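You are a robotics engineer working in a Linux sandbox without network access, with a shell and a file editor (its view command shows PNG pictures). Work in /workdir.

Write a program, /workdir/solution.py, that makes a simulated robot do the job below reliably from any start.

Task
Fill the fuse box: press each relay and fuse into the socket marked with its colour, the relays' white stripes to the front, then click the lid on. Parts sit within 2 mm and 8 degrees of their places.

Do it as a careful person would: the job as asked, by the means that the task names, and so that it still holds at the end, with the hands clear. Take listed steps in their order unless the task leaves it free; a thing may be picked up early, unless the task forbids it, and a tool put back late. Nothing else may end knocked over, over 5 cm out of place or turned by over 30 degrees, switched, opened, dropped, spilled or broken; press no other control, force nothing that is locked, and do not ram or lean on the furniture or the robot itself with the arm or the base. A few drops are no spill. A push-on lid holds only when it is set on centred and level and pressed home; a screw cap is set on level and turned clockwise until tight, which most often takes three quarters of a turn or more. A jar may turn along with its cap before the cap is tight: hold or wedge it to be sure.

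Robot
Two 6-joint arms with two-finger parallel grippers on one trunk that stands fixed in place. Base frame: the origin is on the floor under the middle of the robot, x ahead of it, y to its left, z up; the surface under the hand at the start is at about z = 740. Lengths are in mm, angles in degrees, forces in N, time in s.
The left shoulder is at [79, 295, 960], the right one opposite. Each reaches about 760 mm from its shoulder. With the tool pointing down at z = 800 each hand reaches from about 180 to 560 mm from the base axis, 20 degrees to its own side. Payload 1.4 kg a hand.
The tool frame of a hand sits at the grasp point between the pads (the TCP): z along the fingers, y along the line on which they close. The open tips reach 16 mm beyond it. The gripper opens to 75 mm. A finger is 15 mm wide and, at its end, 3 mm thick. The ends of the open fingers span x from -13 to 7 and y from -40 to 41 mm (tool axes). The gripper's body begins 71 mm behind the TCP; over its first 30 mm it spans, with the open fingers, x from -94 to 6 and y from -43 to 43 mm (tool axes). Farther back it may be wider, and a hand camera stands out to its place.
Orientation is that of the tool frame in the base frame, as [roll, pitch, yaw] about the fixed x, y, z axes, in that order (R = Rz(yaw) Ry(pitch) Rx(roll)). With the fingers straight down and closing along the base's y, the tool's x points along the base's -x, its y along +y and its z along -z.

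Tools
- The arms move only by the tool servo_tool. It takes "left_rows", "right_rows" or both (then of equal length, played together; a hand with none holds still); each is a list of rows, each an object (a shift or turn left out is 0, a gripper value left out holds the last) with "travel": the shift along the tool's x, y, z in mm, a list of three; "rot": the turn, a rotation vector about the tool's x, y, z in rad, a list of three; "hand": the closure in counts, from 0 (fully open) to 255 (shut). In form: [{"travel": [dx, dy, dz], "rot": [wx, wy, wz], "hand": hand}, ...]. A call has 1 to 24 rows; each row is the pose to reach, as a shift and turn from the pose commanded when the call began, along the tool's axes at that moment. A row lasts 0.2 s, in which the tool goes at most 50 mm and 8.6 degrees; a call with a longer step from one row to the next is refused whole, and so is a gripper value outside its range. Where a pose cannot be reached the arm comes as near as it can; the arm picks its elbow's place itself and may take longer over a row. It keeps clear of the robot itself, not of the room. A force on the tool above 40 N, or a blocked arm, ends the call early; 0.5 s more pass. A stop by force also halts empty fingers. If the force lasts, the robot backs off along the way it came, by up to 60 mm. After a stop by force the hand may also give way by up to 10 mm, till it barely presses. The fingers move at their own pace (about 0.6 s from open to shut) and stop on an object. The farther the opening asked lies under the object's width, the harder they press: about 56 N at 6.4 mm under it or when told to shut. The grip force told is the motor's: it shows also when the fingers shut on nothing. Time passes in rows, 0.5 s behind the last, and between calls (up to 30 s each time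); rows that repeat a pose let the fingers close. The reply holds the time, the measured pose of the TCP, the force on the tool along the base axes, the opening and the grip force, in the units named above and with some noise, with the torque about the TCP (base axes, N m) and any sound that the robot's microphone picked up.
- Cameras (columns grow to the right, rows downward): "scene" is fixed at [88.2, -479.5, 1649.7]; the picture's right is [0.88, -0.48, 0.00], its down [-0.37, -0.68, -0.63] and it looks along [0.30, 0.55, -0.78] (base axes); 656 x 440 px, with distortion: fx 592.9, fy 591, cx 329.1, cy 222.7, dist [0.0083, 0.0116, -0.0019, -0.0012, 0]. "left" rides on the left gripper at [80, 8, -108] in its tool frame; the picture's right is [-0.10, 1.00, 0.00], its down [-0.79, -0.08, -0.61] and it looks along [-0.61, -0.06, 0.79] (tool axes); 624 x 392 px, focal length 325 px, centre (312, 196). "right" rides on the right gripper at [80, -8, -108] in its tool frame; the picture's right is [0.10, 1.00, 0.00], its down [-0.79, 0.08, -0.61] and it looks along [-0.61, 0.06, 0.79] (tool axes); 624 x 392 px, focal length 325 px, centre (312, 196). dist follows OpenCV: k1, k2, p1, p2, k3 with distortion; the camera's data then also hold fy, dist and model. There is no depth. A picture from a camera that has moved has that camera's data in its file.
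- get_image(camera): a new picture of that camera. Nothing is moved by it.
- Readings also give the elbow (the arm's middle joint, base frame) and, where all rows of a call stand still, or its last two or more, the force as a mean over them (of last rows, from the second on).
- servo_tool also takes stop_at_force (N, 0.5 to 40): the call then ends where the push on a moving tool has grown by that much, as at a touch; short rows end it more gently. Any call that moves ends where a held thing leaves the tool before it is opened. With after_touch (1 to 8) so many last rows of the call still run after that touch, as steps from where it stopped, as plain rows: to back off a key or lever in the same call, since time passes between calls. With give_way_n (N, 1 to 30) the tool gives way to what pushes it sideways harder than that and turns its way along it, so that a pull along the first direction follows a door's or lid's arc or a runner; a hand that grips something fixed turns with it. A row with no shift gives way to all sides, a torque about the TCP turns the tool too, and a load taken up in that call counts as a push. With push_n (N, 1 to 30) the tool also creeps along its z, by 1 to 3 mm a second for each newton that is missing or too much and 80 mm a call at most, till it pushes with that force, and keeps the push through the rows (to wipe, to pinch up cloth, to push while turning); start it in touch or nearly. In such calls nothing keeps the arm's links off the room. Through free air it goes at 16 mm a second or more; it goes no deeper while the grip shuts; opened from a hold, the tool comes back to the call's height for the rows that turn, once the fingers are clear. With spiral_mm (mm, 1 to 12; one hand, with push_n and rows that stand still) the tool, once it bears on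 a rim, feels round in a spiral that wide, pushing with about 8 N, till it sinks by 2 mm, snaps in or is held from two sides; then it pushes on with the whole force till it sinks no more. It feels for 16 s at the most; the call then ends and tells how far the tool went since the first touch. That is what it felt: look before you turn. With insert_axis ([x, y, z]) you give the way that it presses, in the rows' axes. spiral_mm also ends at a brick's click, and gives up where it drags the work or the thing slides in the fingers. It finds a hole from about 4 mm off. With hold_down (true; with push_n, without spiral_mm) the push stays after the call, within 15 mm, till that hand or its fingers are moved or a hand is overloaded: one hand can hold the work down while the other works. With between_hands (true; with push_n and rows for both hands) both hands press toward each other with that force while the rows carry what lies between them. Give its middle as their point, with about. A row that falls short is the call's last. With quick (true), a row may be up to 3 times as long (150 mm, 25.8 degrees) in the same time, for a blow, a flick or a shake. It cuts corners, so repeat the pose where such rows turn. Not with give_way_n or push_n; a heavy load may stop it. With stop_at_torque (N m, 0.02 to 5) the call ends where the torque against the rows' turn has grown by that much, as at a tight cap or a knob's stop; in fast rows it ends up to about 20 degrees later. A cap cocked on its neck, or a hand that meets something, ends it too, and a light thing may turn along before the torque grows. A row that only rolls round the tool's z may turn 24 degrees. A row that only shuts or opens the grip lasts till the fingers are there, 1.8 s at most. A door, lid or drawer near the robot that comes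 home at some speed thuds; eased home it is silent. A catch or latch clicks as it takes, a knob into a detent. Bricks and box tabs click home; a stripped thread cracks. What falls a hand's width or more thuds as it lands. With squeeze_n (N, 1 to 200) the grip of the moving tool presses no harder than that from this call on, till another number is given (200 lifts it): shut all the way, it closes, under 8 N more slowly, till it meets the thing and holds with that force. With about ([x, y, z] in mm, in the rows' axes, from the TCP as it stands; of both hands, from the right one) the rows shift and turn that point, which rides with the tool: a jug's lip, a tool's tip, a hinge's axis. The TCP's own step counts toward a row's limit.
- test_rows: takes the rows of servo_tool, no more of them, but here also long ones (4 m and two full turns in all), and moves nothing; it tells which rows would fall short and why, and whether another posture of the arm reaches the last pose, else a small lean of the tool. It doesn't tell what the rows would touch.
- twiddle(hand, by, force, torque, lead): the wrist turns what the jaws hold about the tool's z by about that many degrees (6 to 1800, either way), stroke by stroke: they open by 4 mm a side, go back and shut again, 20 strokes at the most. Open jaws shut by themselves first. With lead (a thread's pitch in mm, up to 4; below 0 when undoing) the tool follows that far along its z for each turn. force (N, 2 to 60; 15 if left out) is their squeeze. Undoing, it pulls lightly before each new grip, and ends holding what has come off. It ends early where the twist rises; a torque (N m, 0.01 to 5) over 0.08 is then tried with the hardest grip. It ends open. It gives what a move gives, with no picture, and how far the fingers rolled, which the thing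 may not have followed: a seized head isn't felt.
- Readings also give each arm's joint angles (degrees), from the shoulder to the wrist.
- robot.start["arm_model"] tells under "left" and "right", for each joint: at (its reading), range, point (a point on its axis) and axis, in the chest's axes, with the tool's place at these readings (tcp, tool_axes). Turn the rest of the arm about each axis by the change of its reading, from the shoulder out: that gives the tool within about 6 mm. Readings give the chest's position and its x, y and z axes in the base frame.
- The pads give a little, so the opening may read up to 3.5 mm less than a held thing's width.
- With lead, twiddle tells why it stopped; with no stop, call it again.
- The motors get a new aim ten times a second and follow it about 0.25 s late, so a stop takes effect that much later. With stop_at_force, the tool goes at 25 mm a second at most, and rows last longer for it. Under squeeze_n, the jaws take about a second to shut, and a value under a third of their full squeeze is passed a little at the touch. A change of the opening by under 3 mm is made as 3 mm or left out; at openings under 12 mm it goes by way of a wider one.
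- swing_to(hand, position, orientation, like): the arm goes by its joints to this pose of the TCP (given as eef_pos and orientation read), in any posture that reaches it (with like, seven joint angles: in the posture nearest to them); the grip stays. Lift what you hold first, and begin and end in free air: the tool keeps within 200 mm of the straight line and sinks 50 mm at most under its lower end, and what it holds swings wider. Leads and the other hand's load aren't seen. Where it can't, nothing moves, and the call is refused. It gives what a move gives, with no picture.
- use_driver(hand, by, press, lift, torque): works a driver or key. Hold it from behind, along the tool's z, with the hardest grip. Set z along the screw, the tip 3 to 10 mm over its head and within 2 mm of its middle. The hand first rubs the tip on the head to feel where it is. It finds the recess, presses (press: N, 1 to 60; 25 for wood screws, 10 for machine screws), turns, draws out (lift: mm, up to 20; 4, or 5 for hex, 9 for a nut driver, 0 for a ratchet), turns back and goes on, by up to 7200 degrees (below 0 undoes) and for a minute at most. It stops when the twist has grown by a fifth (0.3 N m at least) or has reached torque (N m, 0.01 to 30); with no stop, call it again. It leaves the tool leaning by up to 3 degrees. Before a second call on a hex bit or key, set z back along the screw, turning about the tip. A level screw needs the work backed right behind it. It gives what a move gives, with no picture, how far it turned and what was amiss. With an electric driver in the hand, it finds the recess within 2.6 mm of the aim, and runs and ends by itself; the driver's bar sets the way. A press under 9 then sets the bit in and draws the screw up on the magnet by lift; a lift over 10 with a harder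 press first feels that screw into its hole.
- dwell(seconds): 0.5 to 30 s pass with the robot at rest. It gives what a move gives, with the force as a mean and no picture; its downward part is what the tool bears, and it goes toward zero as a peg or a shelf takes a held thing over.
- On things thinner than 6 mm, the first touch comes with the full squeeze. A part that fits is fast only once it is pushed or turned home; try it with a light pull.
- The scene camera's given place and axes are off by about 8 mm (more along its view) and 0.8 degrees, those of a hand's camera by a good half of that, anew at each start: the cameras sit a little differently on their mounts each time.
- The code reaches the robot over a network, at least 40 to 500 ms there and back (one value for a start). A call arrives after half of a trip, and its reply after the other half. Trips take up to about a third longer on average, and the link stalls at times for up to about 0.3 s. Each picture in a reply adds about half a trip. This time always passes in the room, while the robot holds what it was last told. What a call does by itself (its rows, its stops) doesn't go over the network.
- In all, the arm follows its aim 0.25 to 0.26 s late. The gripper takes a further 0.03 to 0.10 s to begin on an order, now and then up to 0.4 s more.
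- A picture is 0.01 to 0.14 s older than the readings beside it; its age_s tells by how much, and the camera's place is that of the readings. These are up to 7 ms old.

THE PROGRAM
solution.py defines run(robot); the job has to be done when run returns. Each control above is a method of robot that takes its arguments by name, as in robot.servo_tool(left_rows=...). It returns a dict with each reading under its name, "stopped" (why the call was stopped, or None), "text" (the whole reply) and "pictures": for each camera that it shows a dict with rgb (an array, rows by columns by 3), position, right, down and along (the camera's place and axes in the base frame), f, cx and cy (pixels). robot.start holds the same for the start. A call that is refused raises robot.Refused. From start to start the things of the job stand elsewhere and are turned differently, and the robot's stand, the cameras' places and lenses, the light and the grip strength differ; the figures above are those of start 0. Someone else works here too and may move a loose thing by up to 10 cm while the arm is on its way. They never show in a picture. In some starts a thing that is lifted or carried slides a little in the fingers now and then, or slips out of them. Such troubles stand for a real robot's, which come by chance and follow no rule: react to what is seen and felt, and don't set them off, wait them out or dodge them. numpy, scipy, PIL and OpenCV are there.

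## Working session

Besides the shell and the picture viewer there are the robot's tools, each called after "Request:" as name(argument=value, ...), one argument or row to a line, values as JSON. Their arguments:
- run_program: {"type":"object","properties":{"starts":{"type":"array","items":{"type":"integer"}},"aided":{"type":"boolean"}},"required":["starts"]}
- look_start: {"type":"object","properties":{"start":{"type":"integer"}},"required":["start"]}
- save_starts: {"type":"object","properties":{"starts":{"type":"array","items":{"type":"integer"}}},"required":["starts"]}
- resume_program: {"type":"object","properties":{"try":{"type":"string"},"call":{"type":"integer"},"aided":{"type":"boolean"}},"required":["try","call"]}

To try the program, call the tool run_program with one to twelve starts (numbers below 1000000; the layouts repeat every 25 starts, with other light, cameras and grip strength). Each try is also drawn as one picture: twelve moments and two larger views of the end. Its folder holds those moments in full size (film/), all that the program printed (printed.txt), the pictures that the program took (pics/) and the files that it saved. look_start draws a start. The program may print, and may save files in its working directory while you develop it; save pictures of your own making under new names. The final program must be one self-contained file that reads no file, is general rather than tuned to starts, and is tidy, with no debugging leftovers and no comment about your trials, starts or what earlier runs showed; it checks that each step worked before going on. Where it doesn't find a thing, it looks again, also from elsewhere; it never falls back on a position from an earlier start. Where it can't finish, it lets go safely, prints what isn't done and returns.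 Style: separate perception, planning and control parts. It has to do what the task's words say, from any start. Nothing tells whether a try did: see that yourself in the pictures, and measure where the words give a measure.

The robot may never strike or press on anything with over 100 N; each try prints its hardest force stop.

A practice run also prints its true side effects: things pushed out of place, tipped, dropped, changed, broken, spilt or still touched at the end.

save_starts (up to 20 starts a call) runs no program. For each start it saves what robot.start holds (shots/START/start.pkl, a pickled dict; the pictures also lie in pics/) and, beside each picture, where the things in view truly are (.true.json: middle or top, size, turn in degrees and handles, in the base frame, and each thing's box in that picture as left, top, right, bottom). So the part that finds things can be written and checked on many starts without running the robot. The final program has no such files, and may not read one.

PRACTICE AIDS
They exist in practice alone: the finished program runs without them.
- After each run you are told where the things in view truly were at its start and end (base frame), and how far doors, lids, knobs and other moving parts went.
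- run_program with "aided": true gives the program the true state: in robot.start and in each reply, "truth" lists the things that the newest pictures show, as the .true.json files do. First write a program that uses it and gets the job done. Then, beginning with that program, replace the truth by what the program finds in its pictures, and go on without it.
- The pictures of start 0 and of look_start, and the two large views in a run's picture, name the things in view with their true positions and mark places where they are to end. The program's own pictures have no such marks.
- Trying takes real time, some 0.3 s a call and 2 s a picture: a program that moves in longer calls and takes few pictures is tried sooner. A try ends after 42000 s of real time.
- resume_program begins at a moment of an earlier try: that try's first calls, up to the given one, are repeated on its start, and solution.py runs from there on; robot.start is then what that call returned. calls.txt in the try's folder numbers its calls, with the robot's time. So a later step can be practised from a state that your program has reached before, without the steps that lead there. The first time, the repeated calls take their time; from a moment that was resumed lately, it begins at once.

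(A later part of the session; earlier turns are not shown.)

Request:
run_program(
  starts=[0,2,3,4,5,10,14,16],
  aided=true,
)

```text
start 0: the program ran to its end; ended at 138 s after 63 calls; force stops 0; side effects: none; picture: runs/031_start0/film.png
truly, at the start (base frame, mm): grey relay middle [420.0, 422.0, 767.0], turned -66.0 degrees; black relay middle [444.0, 369.0, 767.0], turned -66.0 degrees; purple relay middle [461.0, 472.0, 767.0], turned -66.0 degrees; black relay middle [485.0, 419.0, 767.0], turned -66.0 degrees; grey relay middle [397.0, 475.0, 767.0], turned -66.0 degrees; orange fuse middle [537.0, -113.0, 765.0], turned -89.0 degrees; yellow fuse middle [479.0, -114.0, 765.0], turned -89.0 degrees; blue fuse middle [538.0, -251.0, 765.0], turned -89.0 degrees; green fuse middle [480.0, -206.0, 765.0], turned -89.0 degrees; red fuse middle [538.0, -205.0, 765.0], turned -89.0 degrees; yellow fuse middle [479.0, -160.0, 765.0], turned -89.0 degrees; orange fuse middle [537.0, -159.0, 765.0], turned -89.0 degrees; green fuse middle [480.0, -252.0, 765.0], turned -89.0 degrees; fuse box lid middle [620.0, 428.0, 773.0], turned -93.0 degrees; relay holder middle [447.0, 434.0, 750.0], turned -66.0 degrees; scrap tray middle [405.0, -670.0, 754.0], turned -90.0 degrees
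truly, at the end (base frame, mm): grey relay middle [420.0, 422.0, 767.0], turned -66.0 degrees; black relay middle [444.0, 369.0, 767.0], turned -66.0 degrees; purple relay middle [461.0, 472.0, 767.0], turned -67.0 degrees; black relay middle [485.0, 419.0, 767.0], turned -66.0 degrees; grey relay middle [397.0, 475.0, 767.0], turned -66.0 degrees; orange fuse middle [537.0, -113.0, 765.0], turned -89.0 degrees; yellow fuse middle [479.0, -114.0, 765.0], turned -89.0 degrees; blue fuse middle [538.0, -251.0, 765.0], turned -89.0 degrees; green fuse middle [480.0, -206.0, 765.0], turned -89.0 degrees; red fuse middle [538.0, -205.0, 765.0], turned -89.0 degrees; yellow fuse middle [479.0, -160.0, 765.0], turned -89.0 degrees; orange fuse middle [537.0, -159.0, 765.0], turned -89.0 degrees; green fuse middle [480.0, -252.0, 765.0], turned -89.0 degrees; fuse box lid middle [520.0, 120.0, 801.0], turned -90.0 degrees; relay holder middle [447.0, 434.0, 750.0], turned -66.0 degrees; scrap tray middle [405.0, -670.0, 754.0], turned -90.0 degrees
Not done: relay place 1 of the fuse box isn't filled; relay place 2 of the fuse box isn't filled; relay place 3 of the fuse box isn't filled; relay place 4 of the fuse box isn't filled; relay place 5 of the fuse box isn't filled; fuse place 1 of the fuse box isn't filled; fuse place 2 of the fuse box isn't filled; fuse place 3 of the fuse box isn't filled; fuse place 4 of the fuse box isn't filled; fuse place 5 of the fuse box isn't filled; fuse place 6 of the fuse box isn't filled; fuse place 7 of the fuse box isn't filled; fuse place 8 of the fuse box isn't filled.

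start 2: the program ran to its end; ended at 155 s after 74 calls; force stops 0; side effects: none; picture: runs/031_start2/film.png
truly, at the start (base frame, mm): grey relay middle [348.0, 370.0, 767.0], turned -102.0 degrees; black relay middle [336.0, 313.0, 767.0], turned -102.0 degrees; purple relay middle [410.0, 386.0, 767.0], turned -102.0 degrees; black relay middle [398.0, 329.0, 767.0], turned -102.0 degrees; grey relay middle [360.0, 426.0, 767.0], turned -102.0 degrees; orange fuse middle [467.0, -116.0, 765.0], turned -104.0 degrees; yellow fuse middle [411.0, -102.0, 765.0], turned -104.0 degrees; blue fuse middle [434.0, -250.0, 765.0], turned -104.0 degrees; green fuse middle [389.0, -192.0, 765.0], turned -104.0 degrees; red fuse middle [445.0, -205.0, 765.0], turned -104.0 degrees; yellow fuse middle [400.0, -147.0, 765.0], turned -104.0 degrees; orange fuse middle [456.0, -161.0, 765.0], turned -104.0 degrees; green fuse middle [378.0, -236.0, 765.0], turned -104.0 degrees; fuse box lid middle [620.0, 404.0, 773.0], turned -97.0 degrees; relay holder middle [376.0, 364.0, 750.0], turned -102.0 degrees; fuse holder middle [422.0, -176.0, 750.0], turned -104.0 degrees
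truly, at the end (base frame, mm): grey relay middle [348.0, 370.0, 767.0], turned -102.0 degrees; black relay middle [336.0, 313.0, 767.0], turned -102.0 degrees; purple relay middle [410.0, 386.0, 767.0], turned -102.0 degrees; black relay middle [398.0, 329.0, 767.0], turned -102.0 degrees; grey relay middle [360.0, 426.0, 767.0], turned -102.0 degrees; orange fuse middle [467.0, -116.0, 765.0], turned -104.0 degrees; yellow fuse middle [411.0, -102.0, 765.0], turned -104.0 degrees; blue fuse middle [434.0, -250.0, 765.0], turned -104.0 degrees; green fuse middle [389.0, -192.0, 765.0], turned -104.0 degrees; red fuse middle [445.0, -205.0, 765.0], turned -104.0 degrees; yellow fuse middle [400.0, -147.0, 765.0], turned -104.0 degrees; orange fuse middle [456.0, -161.0, 765.0], turned -104.0 degrees; green fuse middle [378.0, -236.0, 765.0], turned -104.0 degrees; fuse box lid middle [520.0, 70.0, 801.0], turned -90.0 degrees; relay holder middle [376.0, 364.0, 750.0], turned -102.0 degrees; fuse holder middle [422.0, -176.0, 750.0], turned -104.0 degrees
Not done: relay place 1 of the fuse box isn't filled; relay place 2 of the fuse box isn't filled; relay place 3 of the fuse box isn't filled; relay place 4 of the fuse box isn't filled; relay place 5 of the fuse box isn't filled; fuse place 1 of the fuse box isn't filled; fuse place 2 of the fuse box isn't filled; fuse place 3 of the fuse box isn't filled; fuse place 4 of the fuse box isn't filled; fuse place 5 of the fuse box isn't filled; fuse place 6 of the fuse box isn't filled; fuse place 7 of the fuse box isn't filled; fuse place 8 of the fuse box isn't filled.

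start 3: the program ran to its end; ended at 230 s after 118 calls; force stops 0; side effects: none; picture: runs/031_start3/film.png
truly, at the start (base frame, mm): grey relay middle [326.0, 277.0, 767.0], turned -69.0 degrees; black relay middle [346.0, 223.0, 767.0], turned -69.0 degrees; purple relay middle [369.0, 325.0, 767.0], turned -69.0 degrees; black relay middle [390.0, 271.0, 767.0], turned -69.0 degrees; grey relay middle [305.0, 331.0, 767.0], turned -69.0 degrees; orange fuse middle [364.0, -85.0, 765.0], turned -68.0 degrees; yellow fuse middle [310.0, -107.0, 765.0], turned -68.0 degrees; blue fuse middle [416.0, -214.0, 765.0], turned -68.0 degrees; green fuse middle [345.0, -192.0, 765.0], turned -68.0 degrees; red fuse middle [398.0, -171.0, 765.0], turned -68.0 degrees; yellow fuse middle [327.0, -150.0, 765.0], turned -68.0 degrees; orange fuse middle [381.0, -128.0, 765.0], turned -68.0 degrees; green fuse middle [362.0, -235.0, 765.0], turned -68.0 degrees; fuse box lid middle [561.0, 395.0, 773.0], turned -69.0 degrees; fuse holder middle [363.0, -160.0, 750.0], turned -68.0 degrees; relay holder middle [353.0, 287.0, 750.0], turned -69.0 degrees
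truly, at the end (base frame, mm): grey relay middle [326.0, 277.0, 767.0], turned -69.0 degrees; black relay middle [346.0, 223.0, 767.0], turned -69.0 degrees; purple relay middle [369.0, 325.0, 767.0], turned -69.0 degrees; black relay middle [390.0, 271.0, 767.0], turned -69.0 degrees; grey relay middle [305.0, 331.0, 767.0], turned -69.0 degrees; orange fuse middle [364.0, -85.0, 765.0], turned -68.0 degrees; yellow fuse middle [310.0, -107.0, 765.0], turned -68.0 degrees; blue fuse middle [416.0, -214.0, 765.0], turned -68.0 degrees; green fuse middle [345.0, -192.0, 765.0], turned -68.0 degrees; red fuse middle [398.0, -171.0, 765.0], turned -68.0 degrees; yellow fuse middle [327.0, -150.0, 765.0], turned -68.0 degrees; orange fuse middle [381.0, -128.0, 765.0], turned -68.0 degrees; green fuse middle [362.0, -235.0, 765.0], turned -68.0 degrees; fuse box lid middle [520.0, 70.0, 801.0], turned -90.0 degrees; relay holder middle [353.0, 287.0, 750.0], turned -69.0 degrees; fuse holder middle [363.0, -160.0, 750.0], turned -68.0 degrees
Setback: the fingers missed the lid's handle.
Setback: the lid doesn't click on.
Not done: relay place 1 of the fuse box isn't filled; relay place 2 of the fuse box isn't filled; relay place 3 of the fuse box isn't filled; relay place 4 of the fuse box isn't filled; relay place 5 of the fuse box isn't filled; fuse place 1 of the fuse box isn't filled; fuse place 2 of the fuse box isn't filled; fuse place 3 of the fuse box isn't filled; fuse place 4 of the fuse box isn't filled; fuse place 5 of the fuse box isn't filled; fuse place 6 of the fuse box isn't filled; fuse place 7 of the fuse box isn't filled; fuse place 8 of the fuse box isn't filled.

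start 4: the program ran to its end; ended at 122 s after 55 calls; force stops 0; side effects: none; picture: runs/031_start4/film.png
truly, at the start (base frame, mm): grey relay middle [316.0, 321.0, 767.0], turned -73.0 degrees; black relay middle [334.0, 265.0, 767.0], turned -73.0 degrees; purple relay middle [363.0, 366.0, 767.0], turned -73.0 degrees; black relay middle [380.0, 310.0, 767.0], turned -73.0 degrees; grey relay middle [299.0, 376.0, 767.0], turned -73.0 degrees; orange fuse middle [589.0, -62.0, 744.0], turned -55.0 degrees; yellow fuse middle [292.0, -44.0, 765.0], turned -59.0 degrees; blue fuse middle [413.0, -132.0, 765.0], turned -59.0 degrees; green fuse middle [340.0, -123.0, 765.0], turned -59.0 degrees; red fuse middle [389.0, -93.0, 765.0], turned -59.0 degrees; yellow fuse middle [316.0, -84.0, 765.0], turned -59.0 degrees; orange fuse middle [366.0, -54.0, 765.0], turned -59.0 degrees; green fuse middle [364.0, -162.0, 765.0], turned -59.0 degrees; fuse box lid middle [590.0, 429.0, 773.0], turned -82.0 degrees; relay holder middle [344.0, 329.0, 750.0], turned -73.0 degrees; scrap tray middle [405.0, -670.0, 754.0], turned -90.0 degrees
truly, at the end (base frame, mm): grey relay middle [316.0, 321.0, 767.0], turned -73.0 degrees; black relay middle [334.0, 265.0, 767.0], turned -73.0 degrees; purple relay middle [363.0, 366.0, 767.0], turned -73.0 degrees; black relay middle [380.0, 310.0, 767.0], turned -73.0 degrees; grey relay middle [299.0, 376.0, 767.0], turned -73.0 degrees; orange fuse middle [589.0, -62.0, 744.0], turned -55.0 degrees; yellow fuse middle [292.0, -44.0, 765.0], turned -59.0 degrees; blue fuse middle [413.0, -132.0, 765.0], turned -59.0 degrees; green fuse middle [340.0, -123.0, 765.0], turned -59.0 degrees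; red fuse middle [389.0, -93.0, 765.0], turned -59.0 degrees; yellow fuse middle [316.0, -84.0, 765.0], turned -59.0 degrees; orange fuse middle [366.0, -54.0, 765.0], turned -59.0 degrees; green fuse middle [364.0, -162.0, 765.0], turned -59.0 degrees; fuse box lid middle [520.0, 120.0, 801.0], turned -90.0 degrees; relay holder middle [344.0, 329.0, 750.0], turned -73.0 degrees; scrap tray middle [405.0, -670.0, 754.0], turned -90.0 degrees
Setback: the lid isn't where it was.
Not done: relay place 1 of the fuse box isn't filled; relay place 2 of the fuse box isn't filled; relay place 3 of the fuse box isn't filled; relay place 4 of the fuse box isn't filled; relay place 5 of the fuse box isn't filled; fuse place 1 of the fuse box isn't filled; fuse place 2 of the fuse box isn't filled; fuse place 3 of the fuse box isn't filled; fuse place 4 of the fuse box isn't filled; fuse place 5 of the fuse box isn't filled; fuse place 6 of the fuse box isn't filled; fuse place 7 of the fuse box isn't filled; fuse place 8 of the fuse box isn't filled.

start 5: the program ran to its end; ended at 121 s after 64 calls; force stops 0; side effects: none; picture: runs/031_start5/film.png
truly, at the start (base frame, mm): grey relay middle [354.0, 277.0, 767.0], turned -70.0 degrees; black relay middle [374.0, 222.0, 767.0], turned -70.0 degrees; purple relay middle [398.0, 324.0, 767.0], turned -70.0 degrees; black relay middle [418.0, 270.0, 767.0], turned -70.0 degrees; grey relay middle [334.0, 331.0, 767.0], turned -70.0 degrees; orange fuse middle [400.0, -200.0, 765.0], turned -113.0 degrees; yellow fuse middle [347.0, -178.0, 765.0], turned -113.0 degrees; blue fuse middle [347.0, -328.0, 765.0], turned -113.0 degrees; green fuse middle [311.0, -263.0, 765.0], turned -113.0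 degrees; red fuse middle [365.0, -285.0, 765.0], turned -113.0 degrees; yellow fuse middle [329.0, -220.0, 765.0], turned -113.0 degrees; orange fuse middle [383.0, -243.0, 765.0], turned -113.0 degrees; green fuse middle [294.0, -305.0, 765.0], turned -113.0 degrees; fuse box lid middle [596.0, 365.0, 773.0], turned -93.0 degrees; fuse holder middle [347.0, -253.0, 750.0], turned -113.0 degrees; relay holder middle [381.0, 287.0, 750.0], turned -70.0 degrees
truly, at the end (base frame, mm): orange fuse middle [400.0, -200.0, 765.0], turned -113.0 degrees; yellow fuse middle [347.0, -178.0, 765.0], turned -113.0 degrees; blue fuse middle [347.0, -328.0, 765.0], turned -113.0 degrees; green fuse middle [311.0, -263.0, 765.0], turned -113.0 degrees; red fuse middle [365.0, -285.0, 765.0], turned -113.0 degrees; yellow fuse middle [329.0, -220.0, 765.0], turned -113.0 degrees; orange fuse middle [383.0, -243.0, 765.0], turned -113.0 degrees; green fuse middle [294.0, -305.0, 765.0], turned -113.0 degrees; fuse box lid middle [520.0, 20.0, 801.0], turned -90.0 degrees; relay holder middle [381.0, 287.0, 750.0], turned -70.0 degrees; fuse holder middle [347.0, -253.0, 750.0], turned -113.0 degrees; scrap tray middle [405.0, -770.0, 754.0], turned -90.0 degrees
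Not done: relay place 1 of the fuse box isn't filled; relay place 2 of the fuse box isn't filled; relay place 3 of the fuse box isn't filled; relay place 4 of the fuse box isn't filled; relay place 5 of the fuse box isn't filled; fuse place 1 of the fuse box isn't filled; fuse place 2 of the fuse box isn't filled; fuse place 3 of the fuse box isn't filled; fuse place 4 of the fuse box isn't filled; fuse place 5 of the fuse box isn't filled; fuse place 6 of the fuse box isn't filled; fuse place 7 of the fuse box isn't filled; fuse place 8 of the fuse box isn't filled.

start 10: the program ran to its end; ended at 171 s after 87 calls; force stops 0; side effects: none; picture: runs/031_start10/film.png
truly, at the start (base frame, mm): grey relay middle [319.0, 270.0, 767.0], turned -61.0 degrees; black relay middle [348.0, 219.0, 767.0], turned -61.0 degrees; purple relay middle [356.0, 324.0, 767.0], turned -61.0 degrees; black relay middle [384.0, 273.0, 767.0], turned -61.0 degrees; grey relay middle [291.0, 321.0, 767.0], turned -61.0 degrees; orange fuse middle [369.0, -134.0, 765.0], turned -85.0 degrees; yellow fuse middle [311.0, -139.0, 765.0], turned -85.0 degrees; blue fuse middle [381.0, -272.0, 765.0], turned -85.0 degrees; green fuse middle [319.0, -231.0, 765.0], turned -85.0 degrees; red fuse middle [377.0, -226.0, 765.0], turned -85.0 degrees; yellow fuse middle [315.0, -185.0, 765.0], turned -85.0 degrees; orange fuse middle [373.0, -180.0, 765.0], turned -85.0 degrees; green fuse middle [323.0, -277.0, 765.0], turned -85.0 degrees; fuse box lid middle [630.0, 350.0, 773.0], turned -75.0 degrees; fuse holder middle [346.0, -205.0, 750.0], turned -85.0 degrees; relay holder middle [345.0, 284.0, 750.0], turned -61.0 degrees
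truly, at the end (base frame, mm): purple relay middle [356.0, 324.0, 767.0], turned -61.0 degrees; black relay middle [384.0, 273.0, 767.0], turned -61.0 degrees; grey relay middle [291.0, 321.0, 767.0], turned -61.0 degrees; yellow fuse middle [311.0, -139.0, 765.0], turned -85.0 degrees; blue fuse middle [381.0, -272.0, 765.0], turned -85.0 degrees; green fuse middle [319.0, -231.0, 765.0], turned -85.0 degrees; red fuse middle [377.0, -226.0, 765.0], turned -85.0 degrees; yellow fuse middle [315.0, -185.0, 765.0], turned -85.0 degrees; orange fuse middle [373.0, -180.0, 765.0], turned -85.0 degrees; green fuse middle [323.0, -277.0, 765.0], turned -85.0 degrees; fuse box lid middle [735.0, 399.0, 773.0], turned -72.0 degrees; relay holder middle [345.0, 284.0, 750.0], turned -61.0 degrees; fuse holder middle [346.0, -205.0, 750.0], turned -85.0 degrees; scrap tray middle [405.0, -770.0, 754.0], turned -90.0 degrees
Setback: the lid isn't where it was.
Setback: the lid isn't where it was.
Setback: the lid isn't where it was.
Setback: the lid isn't where it was.
Setback: the lid isn't where it was.
Setback: the lid isn't where it was.
Setback: the lid isn't where it was.
Setback: the lid isn't where it was.
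Setback: the lid isn't where it was.
Setback: the lid isn't where it was.
Setback: the lid isn't where it was.
Setback: the lid isn't where it was.
Not done: relay place 1 of the fuse box isn't filled; relay place 2 of the fuse box isn't filled; relay place 3 of the fuse box isn't filled; relay place 4 of the fuse box isn't filled; relay place 5 of the fuse box isn't filled; fuse place 1 of the fuse box isn't filled; fuse place 2 of the fuse box isn't filled; fuse place 3 of the fuse box isn't filled; fuse place 4 of the fuse box isn't filled; fuse place 5 of the fuse box isn't filled; fuse place 6 of the fuse box isn't filled; fuse place 7 of the fuse box isn't filled; fuse place 8 of the fuse box isn't filled; the lid isn't on.

start 14: the program ran to its end; ended at 140 s after 51 calls; force stops 0; side effects: none; picture: runs/031_start14/film.png
truly, at the start (base frame, mm): black relay middle [456.0, 113.0, 767.0], turned -70.0 degrees; black relay middle [501.0, 160.0, 767.0], turned -70.0 degrees; grey relay middle [416.0, 222.0, 767.0], turned -70.0 degrees; orange fuse middle [570.0, -321.0, 765.0], turned -112.0 degrees; yellow fuse middle [517.0, -299.0, 765.0], turned -112.0 degrees; blue fuse middle [519.0, -449.0, 765.0], turned -112.0 degrees; green fuse middle [482.0, -385.0, 765.0], turned -112.0 degrees; red fuse middle [536.0, -406.0, 765.0], turned -112.0 degrees; yellow fuse middle [499.0, -342.0, 765.0], turned -112.0 degrees; orange fuse middle [553.0, -364.0, 765.0], turned -112.0 degrees; green fuse middle [465.0, -427.0, 765.0], turned -112.0 degrees; fuse box lid middle [620.0, 220.0, 773.0], turned -90.0 degrees; relay holder middle [463.0, 177.0, 750.0], turned -70.0 degrees; fuse holder middle [518.0, -374.0, 750.0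], turned -112.0 degrees
truly, at the end (base frame, mm): black relay middle [456.0, 113.0, 767.0], turned -70.0 degrees; black relay middle [501.0, 160.0, 767.0], turned -70.0 degrees; grey relay middle [416.0, 222.0, 767.0], turned -70.0 degrees; orange fuse middle [570.0, -321.0, 765.0], turned -112.0 degrees; yellow fuse middle [517.0, -299.0, 765.0], turned -112.0 degrees; blue fuse middle [519.0, -449.0, 765.0], turned -112.0 degrees; green fuse middle [482.0, -385.0, 765.0], turned -112.0 degrees; red fuse middle [536.0, -406.0, 765.0], turned -112.0 degrees; yellow fuse middle [499.0, -342.0, 765.0], turned -112.0 degrees; orange fuse middle [553.0, -364.0, 765.0], turned -112.0 degrees; green fuse middle [465.0, -427.0, 765.0], turned -112.0 degrees; fuse box lid middle [731.0, 298.0, 773.0], turned -88.0 degrees; fuse holder middle [518.0, -374.0, 750.0], turned -112.0 degrees; relay holder middle [463.0, 177.0, 750.0], turned -70.0 degrees
Setback: the lid is out of reach.
Setback: the lid is out of reach.
Setback: the lid is out of reach.
Setback: the lid is out of reach.
Setback: the lid is out of reach.
Setback: the lid is out of reach.
Setback: the lid is out of reach.
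Setback: the lid is out of reach.
Setback: the lid is out of reach.
Setback: the lid is out of reach.
Setback: the lid is out of reach.
Setback: the lid is out of reach.
Not done: relay place 1 of the fuse box isn't filled; relay place 2 of the fuse box isn't filled; relay place 3 of the fuse box isn't filled; relay place 4 of the fuse box isn't filled; relay place 5 of the fuse box isn't filled; fuse place 1 of the fuse box isn't filled; fuse place 2 of the fuse box isn't filled; fuse place 3 of the fuse box isn't filled; fuse place 4 of the fuse box isn't filled; fuse place 5 of the fuse box isn't filled; fuse place 6 of the fuse box isn't filled; fuse place 7 of the fuse box isn't filled; fuse place 8 of the fuse box isn't filled; the lid isn't on.

start 16: the program ran to its end; ended at 151 s after 80 calls; force stops 0; side effects: none; picture: runs/031_start16/film.png
truly, at the start (base frame, mm): grey relay middle [388.0, 271.0, 767.0], turned -112.0 degrees; black relay middle [366.0, 217.0, 767.0], turned -112.0 degrees; purple relay middle [452.0, 276.0, 767.0], turned -112.0 degrees; black relay middle [431.0, 222.0, 767.0], turned -112.0 degrees; grey relay middle [410.0, 325.0, 767.0], turned -112.0 degrees; orange fuse middle [602.0, -167.0, 765.0], turned -72.0 degrees; yellow fuse middle [546.0, -185.0, 765.0], turned -72.0 degrees; blue fuse middle [643.0, -299.0, 765.0], turned -72.0 degrees; green fuse middle [574.0, -273.0, 765.0], turned -72.0 degrees; red fuse middle [629.0, -255.0, 765.0], turned -72.0 degrees; yellow fuse middle [560.0, -229.0, 765.0], turned -72.0 degrees; orange fuse middle [615.0, -211.0, 765.0], turned -72.0 degrees; green fuse middle [588.0, -316.0, 765.0], turned -72.0 degrees; fuse box lid middle [617.0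, 359.0, 773.0], turned 71.0 degrees; relay holder middle [415.0, 260.0, 750.0], turned -112.0 degrees; scrap tray middle [405.0, -770.0, 754.0], turned -90.0 degrees
truly, at the end (base frame, mm): grey relay middle [388.0, 271.0, 767.0], turned -112.0 degrees; black relay middle [366.0, 217.0, 767.0], turned -112.0 degrees; purple relay middle [452.0, 276.0, 767.0], turned -112.0 degrees; black relay middle [431.0, 222.0, 767.0], turned -112.0 degrees; grey relay middle [410.0, 325.0, 767.0], turned -112.0 degrees; orange fuse middle [602.0, -167.0, 765.0], turned -72.0 degrees; yellow fuse middle [546.0, -185.0, 765.0], turned -72.0 degrees; blue fuse middle [643.0, -299.0, 765.0], turned -72.0 degrees; red fuse middle [629.0, -255.0, 765.0], turned -72.0 degrees; yellow fuse middle [560.0, -229.0, 765.0], turned -72.0 degrees; orange fuse middle [615.0, -211.0, 765.0], turned -72.0 degrees; green fuse middle [588.0, -316.0, 765.0], turned -72.0 degrees; fuse box lid middle [520.0, 20.0, 801.0], turned 90.0 degrees; relay holder middle [415.0, 260.0, 750.0], turned -112.0 degrees; fuse holder middle [595.0, -242.0, 750.0], turned -72.0 degrees; scrap tray middle [405.0, -770.0, 754.0], turned -90.0 degrees
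Setback: the lid isn't where it was.
Setback: the lid isn't where it was.
Setback: the lid isn't where it was.
Not done: relay place 1 of the fuse box isn't filled; relay place 2 of the fuse box isn't filled; relay place 3 of the fuse box isn't filled; relay place 4 of the fuse box isn't filled; relay place 5 of the fuse box isn't filled; fuse place 1 of the fuse box isn't filled; fuse place 2 of the fuse box isn't filled; fuse place 3 of the fuse box isn't filled; fuse place 4 of the fuse box isn't filled; fuse place 5 of the fuse box isn't filled; fuse place 6 of the fuse box isn't filled; fuse place 7 of the fuse box isn't filled; fuse place 8 of the fuse box isn't filled.
```

```bash
cd /workdir && for s in 10 14 16 3; do echo "=== $s"; grep -v "mount" runs/031_start$s/trace.txt | cut -c1-200 | sed -n 8,62p; done
```

```text
=== 10
[13 32s]   see fuse holder right NONE
[15 36s]   see fuse holder right [ 338.37 -209.52  760.11    0.     -0.      7.31] sup 1.00 207 sag [0.24 1.66]
[17 40s]   see fuse holder right [ 340.23 -202.02  760.57   -0.     -0.      7.39] sup 0.98 421 sag [0.33 1.8 ]
[17 40s] FOUND fuse holder ['yellow', 'yellow', 'green', 'green', 'orange', 'orange', 'red', 'blue']
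[19 43s]   see lid left [623.96 337.12 784.96   0.     0.    11.7 ] sup 0.88 224 sag [-2.09  2.78]
[19 43s] FOUND lid []
[19 43s] SHOVE [725.   390.   784.96] yaw 0 lean 50 36.539059330294236
[19 43s] LID left yaw 0 lean 50 (array([-0.8,  0. ,  1. ]),) [[630.0, 350.0, 773.0, -75.0]]
[21 47s]   see lid left [622.39 339.35 787.61   0.     0.    12.  ] sup 0.68 161 sag [-3.12  1.99]
[23 50s]   see lid left [622.31 342.3  787.38   0.     0.    11.82] sup 0.56 127 sag [-3.21  1.92]
[25 55s]   took [-1.66 -2.14  0.71 -0.26  0.28 -0.27] gap 67.6
[33 71s]   see lid left [734.44 375.73 785.1   -0.    -0.    14.24] sup 0.86 176 sag [-2.33  2.38]
[33 71s] FOUND lid []
[33 71s] REST [622.95 367.94 785.    -0.    -0.     2.06]
[33 71s] LID left yaw 0 lean 50 (array([-0.8,  0. ,  1. ]),) [[735.0, 399.0, 773.0, -72.0]]
[35 75s]   see lid left NONE
[35 75s] PRINT Setback: the lid isn't where it was.
[37 79s]   see lid left [729.16 386.9  786.11  -0.    -0.    14.81] sup 0.77 169 sag [-2.68  3.  ]
[37 79s] FOUND lid []
[37 79s] REST [622.95 387.94 785.    -0.    -0.     2.06]
[37 79s] LID left yaw 0 lean 50 (array([-0.8,  0. ,  1. ]),) [[735.0, 399.0, 773.0, -72.0]]
[39 83s]   see lid left NONE
[39 83s] PRINT Setback: the lid isn't where it was.
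[41 86s]   see lid left [728.51 386.11 786.05   0.     0.    14.81] sup 0.76 167 sag [-2.73  3.  ]
[41 86s] FOUND lid []
[41 86s] REST [622.95 387.94 785.    -0.    -0.     2.06]
[41 86s] LID left yaw 0 lean 50 (array([-0.8,  0. ,  1. ]),) [[735.0, 399.0, 773.0, -72.0]]
[43 90s]   see lid left [726.57 388.08 787.84   0.     0.    14.26] sup 0.53 125 sag [-3.12  2.42]
[45 93s]   see lid left NONE
[45 93s] PRINT Setback: the lid isn't where it was.
[47 97s]   see lid left [728.56 385.6  785.97  -0.    -0.    14.78] sup 0.80 183 sag [-2.65  2.94]
[47 97s] FOUND lid []
[47 97s] REST [622.95 387.94 785.    -0.    -0.     2.06]
[47 97s] LID left yaw 0 lean 50 (array([-0.8,  0. ,  1. ]),) [[735.0, 399.0, 773.0, -72.0]]
[49 101s]   see lid left NONE
[49 101s] PRINT Setback: the lid isn't where it was.
[51 104s]   see lid left [728.7  385.7  786.1    0.     0.    14.85] sup 0.75 172 sag [-2.74  3.01]
[51 104s] FOUND lid []
[51 104s] REST [622.95 387.94 785.    -0.    -0.     2.06]
[51 104s] LID left yaw 0 lean 50 (array([-0.8,  0. ,  1. ]),) [[735.0, 399.0, 773.0, -72.0]]
[53 108s]   see lid left NONE
[53 108s] PRINT Setback: the lid isn't where it was.
[55 112s]   see lid left [728.21 385.37 786.44  -0.    -0.    14.74] sup 0.80 183 sag [-2.69  2.98]
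[55 112s] FOUND lid []
[55 112s] REST [622.95 387.94 785.    -0.    -0.     2.06]
[55 112s] LID left yaw 0 lean 50 (array([-0.8,  0. ,  1. ]),) [[735.0, 399.0, 773.0, -72.0]]
[57 115s]   see lid left NONE
[57 115s] PRINT Setback: the lid isn't where it was.
[59 119s]   see lid left [728.48 385.9  786.59  -0.    -0.    14.83] sup 0.76 174 sag [-2.69  3.04]
[59 119s] FOUND lid []
[59 119s] REST [622.95 387.94 785.    -0.    -0.     2.06]
[59 119s] LID left yaw 0 lean 50 (array([-0.8,  0. ,  1. ]),) [[735.0, 399.0, 773.0, -72.0]]
[61 122s]   see lid left [726.66 388.1  787.87   0.     0.    13.89] sup 0.53 125 sag [-2.96  2.31]
[63 125s]   see lid left NONE
[63 125s] PRINT Setback: the lid isn't where it was.
=== 14
[11 26s]   see fuse holder right [ 509.93 -371.25  762.79   -0.      0.    -22.49] sup 0.99 390 sag [1.12 2.85]
[11 26s] FOUND fuse holder ['yellow', 'yellow', 'green', 'green', 'orange', 'orange', 'red', 'blue']
[13 29s]   see lid left [603.89 212.21 786.33   0.     0.    -2.3 ] sup 0.84 222 sag [-1.66  3.75]
[13 29s] FOUND lid []
[13 29s] SHOVE [715.   290.   786.33] yaw 0 lean 46 39.829620207897584
[13 29s] LID left yaw 0 lean 46 (array([-0.8,  0. ,  1. ]),) [[620.0, 220.0, 773.0, -90.0]]
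[15 33s]   see lid left [608.43 211.54 788.66   0.     0.    -1.63] sup 0.70 168 sag [-2.27  3.28]
[17 36s]   see lid left [608.16 214.5  790.04   0.     0.    -1.78] sup 0.71 163 sag [-2.16  3.08]
[19 40s]   took [-0.83  0.1  -1.01  0.12  0.03 -0.69] gap 67.5
[27 57s]   see lid left [720.62 280.21 785.21  -0.    -0.    -0.21] sup 0.87 160 sag [-2.41  3.68]
[27 57s] FOUND lid []
[27 57s] REST [720.62 280.21 785.21  -0.    -0.    -0.21]
[27 57s] PRINT Setback: the lid is out of reach.
[29 64s]   see lid left [719.94 287.62 787.84  -0.    -0.    -0.2 ] sup 0.72 151 sag [-2.16  3.82]
[29 64s] FOUND lid []
[29 64s] REST [719.94 287.62 787.84  -0.    -0.    -0.2 ]
[29 64s] PRINT Setback: the lid is out of reach.
[31 70s]   see lid left [719.46 291.11 788.86  -0.    -0.    -0.08] sup 0.78 172 sag [-2.04  3.95]
[31 70s] FOUND lid []
[31 70s] REST [719.46 291.11 788.86  -0.    -0.    -0.08]
[31 70s] PRINT Setback: the lid is out of reach.
[33 77s]   see lid left [719.7  291.06 788.87  -0.    -0.    -0.11] sup 0.77 166 sag [-2.    3.88]
[33 77s] FOUND lid []
[33 77s] REST [719.7  291.06 788.87  -0.    -0.    -0.11]
[33 77s] PRINT Setback: the lid is out of reach.
[35 84s]   see lid left [719.35 290.75 788.77  -0.    -0.    -0.08] sup 0.78 173 sag [-2.01  3.98]
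[35 84s] FOUND lid []
[35 84s] REST [719.35 290.75 788.77  -0.    -0.    -0.08]
[35 84s] PRINT Setback: the lid is out of reach.
[37 91s]   see lid left [719.64 290.62 788.09   0.     0.    -0.02] sup 0.70 147 sag [-2.02  3.78]
[37 91s] FOUND lid []
[37 91s] REST [719.64 290.62 788.09   0.     0.    -0.02]
[37 91s] PRINT Setback: the lid is out of reach.
[39 97s]   see lid left [719.57 290.98 788.62  -0.    -0.    -0.11] sup 0.76 168 sag [-1.96  3.88]
[39 97s] FOUND lid []
[39 97s] REST [719.57 290.98 788.62  -0.    -0.    -0.11]
[39 97s] PRINT Setback: the lid is out of reach.
[41 104s]   see lid left [719.54 290.38 788.85   0.     0.    -0.14] sup 0.73 161 sag [-2.    3.88]
[41 104s] FOUND lid []
[41 104s] REST [719.54 290.38 788.85   0.     0.    -0.14]
[41 104s] PRINT Setback: the lid is out of reach.
[43 111s]   see lid left [718.92 290.29 788.52  -0.    -0.    -0.2 ] sup 0.71 158 sag [-1.98  4.01]
[43 111s] FOUND lid []
[43 111s] REST [718.92 290.29 788.52  -0.    -0.    -0.2 ]
[43 111s] PRINT Setback: the lid is out of reach.
[45 117s]   see lid left [719.51 289.51 788.68   0.     0.    -0.09] sup 0.75 160 sag [-2.05  3.85]
[45 117s] FOUND lid []
[45 117s] REST [719.51 289.51 788.68   0.     0.    -0.09]
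[45 117s] PRINT Setback: the lid is out of reach.
[47 123s]   see lid left [719.85 288.75 788.53  -0.    -0.    -0.22] sup 0.74 156 sag [-1.95  3.82]
[47 123s] FOUND lid []
[47 123s] REST [719.85 288.75 788.53  -0.    -0.    -0.22]
[47 123s] PRINT Setback: the lid is out of reach.
[49 129s]   see lid left [718.92 288.52 788.43  -0.    -0.    -0.3 ] sup 0.77 163 sag [-1.96  3.95]
[49 129s] FOUND lid []
=== 16
[12 28s]   see fuse holder right [ 592.41 -256.73  757.1    -0.     -0.     16.83] sup 0.96 245 sag [-4.03  0.98]
[14 32s]   see fuse holder right [ 592.93 -256.65  758.58   -0.     -0.     17.89] sup 0.94 390 sag [-3.67  1.14]
[14 32s] FOUND fuse holder ['yellow', 'yellow', 'green', 'green', 'orange', 'orange', 'red', 'blue']
[16 35s]   see lid left [607.56 365.49 785.84  -0.     0.   -17.83] sup 0.93 223 sag [0.91 2.91]
[16 35s] FOUND lid []
[16 35s] SHOVE [715.   380.   785.84] yaw 0 lean 50 29.652324343429193
[16 35s] LID left yaw 0 lean 50 (array([-0.8,  0. ,  1. ]),) [[617.0, 359.0, 773.0, 71.0]]
[18 39s]   see lid left [609.43 365.8  786.84  -0.     0.   -18.68] sup 0.83 194 sag [1.33 2.47]
[20 41s]   see lid left [610.25 362.52 786.83   0.    -0.   -19.17] sup 0.84 191 sag [1.28 2.41]
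[22 46s]   took [-0.76  1.15 -0.66  0.21  0.28  0.13] gap 67.6
[30 62s]   see lid left [715.26 380.93 785.96   0.    -0.   -17.46] sup 0.88 179 sag [0.69 2.93]
[30 62s] FOUND lid []
[30 62s] REST [635.99 389.33 785.    -0.     0.     0.32]
[30 62s] LID left yaw 0 lean 50 (array([-0.8,  0. ,  1. ]),) [[724.0, 376.0, 773.0, 72.0]]
[32 66s]   see lid left [715.94 383.1  788.09  -0.     0.   -18.44] sup 0.58 134 sag [1.26 2.59]
[34 69s]   see lid left NONE
[34 69s] PRINT Setback: the lid isn't where it was.
[36 72s]   see lid left [715.09 380.82 786.43   0.     0.   -17.82] sup 0.84 186 sag [1.   3.06]
[36 72s] FOUND lid []
[36 72s] REST [635.99 389.33 785.    -0.     0.     0.32]
[36 72s] LID left yaw 0 lean 50 (array([-0.8,  0. ,  1. ]),) [[724.0, 376.0, 773.0, 72.0]]
[38 76s]   see lid left [715.29 383.41 787.07  -0.     0.   -18.55] sup 0.58 135 sag [1.35 2.68]
[40 79s]   see lid left NONE
[40 79s] PRINT Setback: the lid isn't where it was.
[42 83s]   see lid left [715.09 381.   787.68   0.    -0.   -17.99] sup 0.81 188 sag [1.06 3.07]
[42 83s] FOUND lid []
[42 83s] REST [635.99 389.33 785.    -0.     0.     0.32]
[42 83s] LID left yaw 0 lean 50 (array([-0.8,  0. ,  1. ]),) [[724.0, 376.0, 773.0, 72.0]]
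[44 86s]   see lid left [715.25 383.97 787.96  -0.     0.   -18.59] sup 0.59 137 sag [1.34 2.55]
[46 89s]   see lid left NONE
[46 89s] PRINT Setback: the lid isn't where it was.
[48 92s]   see lid left [714.98 380.84 787.55   0.     0.   -17.87] sup 0.81 187 sag [0.98 3.05]
[48 92s] FOUND lid []
[48 92s] REST [635.99 389.33 785.    -0.     0.     0.32]
[48 92s] LID left yaw 0 lean 50 (array([-0.8,  0. ,  1. ]),) [[724.0, 376.0, 773.0, 72.0]]
[50 96s]   see lid left [717.16 382.54 788.94  -0.     0.   -18.45] sup 0.57 133 sag [1.06 2.35]
[52 99s]   see lid left [722.32 379.47 795.85  -0.     0.   -19.9 ] sup 0.53 119 sag [0.27 0.4 ]
[54 104s]   took [-1.62 -0.21 -1.71  0.23  0.62 -0.1 ] gap 67.8
[61 116s]   see lid left [639.5  391.45 786.72   0.    -0.     1.46] sup 0.93 186 sag [1.16 3.15]
[61 116s] FOUND lid []
[61 116s] LID left yaw 0 lean 30 () [[649.0, 386.0, 773.0, 91.0]]
[63 119s]   see lid left [639.77 393.97 787.51  -0.     0.     1.7 ] sup 0.91 229 sag [1.23 3.2 ]
[65 121s]   see lid left [640.35 393.46 787.15   0.    -0.     1.69] sup 0.82 199 sag [1.17 3.12]
[67 125s]   took [-1.59  0.67 -0.1   0.39  0.05  0.06] gap 67.6
[71 133s]   held [0.81 0.09 0.18 0.71 0.48 0.27] sup 0.89 189
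[71 133s]   see fuse box left [512.79  21.69 780.93   0.    -0.     0.79] sup 1.00 589 sag [0.98 3.25]
[73 137s]   held [0.82 0.04 0.18 0.65 0.28 0.27] sup 0.76 163
[73 137s]   see fuse box left [512.98  20.75 780.89   0.    -0.     0.75] sup 0.99 928 sag [0.98 3.24]
[75 140s]   held [0.84 0.03 0.12 0.6  0.12 0.22] sup 0.71 151
[75 140s]   inbox [-0.46 -0.4  36.91 -0.08 -0.43  0.19] F [ 4.5 -3.3  2.8] lead [-0.38  0.62 -1.09]
[76 142s] REPLY ['heard: snap']
[77 144s]   pressed True [(70, -1.4), (72, -1.3), (74, 2.8), (76, 17.5), (77, -1.1)]
[80 151s] PRINT Not done: relay place 1 of the fuse box isn't filled; relay place 2 of the fuse box isn't filled; relay place 3 of the fuse box isn't filled; relay place 4 of the fuse box isn't filled
[80 151s] END cpu 28 pictures 27
=== 3
[13 35s]   see fuse holder right [ 349.12 -160.53  760.42    0.     -0.     26.68] sup 0.96 155 sag [1.16 2.38]
[15 40s]   see fuse holder right [ 353.83 -152.08  761.96    0.     -0.     26.7 ] sup 0.97 378 sag [0.86 2.54]
[15 40s] FOUND fuse holder ['yellow', 'yellow', 'green', 'green', 'orange', 'orange', 'red', 'blue']
[17 43s]   see lid left [556.63 401.3  782.94  -0.    -0.    24.73] sup 0.89 184 sag [ 0.13 -0.1 ]
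[17 43s] FOUND lid []
[17 43s] SHOVE [655.   420.   782.94] yaw 0 lean 34 26.17850868333985
[17 43s] LID left yaw 0 lean 34 (array([-0.8,  0. ,  1. ]),) [[561.0, 395.0, 773.0, -69.0]]
[19 47s]   see lid left [560.25 402.73 782.76   0.    -0.    25.11] sup 0.86 217 sag [0.7  0.22]
[21 50s]   see lid left [561.19 399.83 782.73  -0.     0.    24.85] sup 0.85 216 sag [0.66 0.15]
[23 54s]   took [-1.72  0.03  2.21  0.23  0.04 -0.34] gap 67.6
[31 72s]   see lid left [650.6  430.77 780.47   0.    -0.    20.76] sup 0.88 192 sag [-0.03 -0.13]
[31 72s] FOUND lid []
[31 72s] LID left yaw 0 lean 34 () [[655.0, 423.0, 773.0, -73.0]]
[33 76s]   see lid left [655.12 426.77 784.8   -0.    -0.    20.32] sup 0.82 197 sag [ 1.19 -0.11]
[35 80s]   see lid left [656.14 423.46 784.61   0.     0.    20.05] sup 0.80 199 sag [ 1.09 -0.19]
[38 87s]   took None gap 75.0
[38 87s] PRINT Setback: the fingers missed the lid's handle.
[40 89s]   see lid left [658.27 428.12 783.17   0.    -0.    20.99] sup 0.87 192 sag [-0.07 -0.26]
[40 89s] FOUND lid []
[40 89s] LID left yaw 0 lean 34 () [[658.0, 423.0, 773.0, -72.0]]
[42 93s]   see lid left [660.1  423.5  783.25   0.    -0.    20.62] sup 0.86 208 sag [0.72 0.18]
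[44 95s]   see lid left [658.83 422.8  784.65   0.     0.    20.08] sup 0.82 204 sag [ 1.06 -0.07]
[46 100s]   took [ 0.79 -0.52  1.06 -0.12  0.06 -0.5 ] gap 67.6
[50 110s]   held [-0.49  0.4   0.44  0.3   1.46  0.31] sup 0.69 147
[50 110s]   see fuse box left [521.02  71.89 777.15   0.    -0.     3.54] sup 1.00 563 sag [0.58 0.83]
[52 113s]   held [ 0.27  0.28  0.32 -0.25 -1.3  -0.76] sup 0.68 146
[52 113s]   see fuse box left [520.4   72.45 776.78  -0.     0.     3.47] sup 0.97 831 sag [0.76 1.07]
[54 117s]   held [-0.51  0.28  0.33 -0.    1.72 -0.27] sup 0.68 145
[54 117s]   inbox [ 3.32 -1.9  43.27 -0.26  1.72  0.34] F [-5.2  3.6  7.2] lead [-3.66  2.41 -6.06]
[56 120s]   held [-0.13  0.16  0.14  0.01  1.59 -0.35] sup 0.66 142
[56 120s]   inbox [ 3.71 -1.92 43.13 -0.34  0.92  0.29] F [ 3.5 -1.1  6.8] lead [-7.49  4.3  -6.46]
[58 123s]   held [-0.57  0.49  0.23  0.1   2.82 -0.32] sup 0.66 141
[58 123s]   inbox [ 2.76 -1.66 43.59 -0.31  1.01  0.07] F [ 3.3 -2.7  5.8] lead [-12.     4.7   -6.85]
[60 126s]   held [-0.69  0.33  0.26  0.    2.93 -0.45] sup 0.66 141
[60 126s]   inbox [-0.03  0.65 41.91 -0.94  1.03  0.2 ] F [ 5.1 -1.4  0.2] lead [-12.46   5.45  -5.75]
[63 131s]   held [-0.38  0.24  0.29 -0.42  1.02 -1.23] sup 0.66 142
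[63 131s]   see fuse box left [519.41  71.29 777.73   0.    -0.     3.42] sup 0.99 885 sag [0.81 1.19]
[65 134s]   held [-0.81  0.48  0.27  0.07  3.53 -0.36] sup 0.68 146
[65 134s]   inbox [ 1.26 -2.18 43.49 -0.14  1.57  1.12] F [-4.5  4.5  2.2] lead [-2.07  2.23 -6.41]
[67 137s]   held [-0.89  0.41  0.31  0.04  3.46 -0.36] sup 0.69 147
[67 137s]   inbox [ 1.13 -2.2  43.68 -0.29  1.02  0.77] F [ 3.9 -3.8  2. ] lead [-5.02  2.74 -6.57]
[69 140s]   held [-0.93  0.32  0.33  0.01  3.42 -0.46] sup 0.69 148
[69 140s]   inbox [-1.38  0.54 42.2  -0.33  0.9  -0.41] F [ 2.7 -2.6 -1.4] lead [-4.82  1.76 -5.44]
[71 143s]   held [-0.76  0.33  0.26  0.02  3.2  -0.46] sup 0.66 140
[71 143s]   inbox [-1.32  0.44 42.36 -0.17  0.99 -0.44] F [-3.7  2.2 -1.5] lead [-4.33  1.57 -5.36]
[74 147s]   held [-0.79  0.35  0.31 -0.07  2.86 -0.66] sup 0.71 151
[74 147s]   see fuse box left [519.52  71.33 777.73   0.    -0.     3.29] sup 1.00 785 sag [0.83 1.25]
[76 151s]   held [-0.74  0.29  0.35 -0.26  2.05 -1.06] sup 0.73 154
[76 151s]   inbox [ 0.57 -1.32 44.7  -0.63 -1.66 -0.33] F [-3.3  3.1  4.5] lead [-1.25  0.33 -6.86]
[78 154s]   held [-0.67  0.22  0.29 -0.26  2.14 -1.09] sup 0.72 152
[78 154s]   inbox [ 0.84 -1.43 44.5  -0.61 -1.69 -0.35] F [-2.4  1.3  4.4] lead [-2.8   1.91 -6.87]
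[80 157s]   held [-0.91  0.34  0.36 -0.18  2.81 -0.83] sup 0.74 157
[80 157s]   inbox [ 0.21 -0.91 44.94 -0.6  -1.45  0.28] F [ 3.  -1.9  4.9] lead [-3.93  2.97 -7.39]
[82 160s]   held [-0.89  0.32  0.28 -0.02  3.46 -0.52] sup 0.73 156
[82 160s]   inbox [ 0.03 -0.82 45.07 -0.65 -1.08  0.57] F [ 3.4 -2.8  4.3] lead [-5.37  2.57 -7.78]
```

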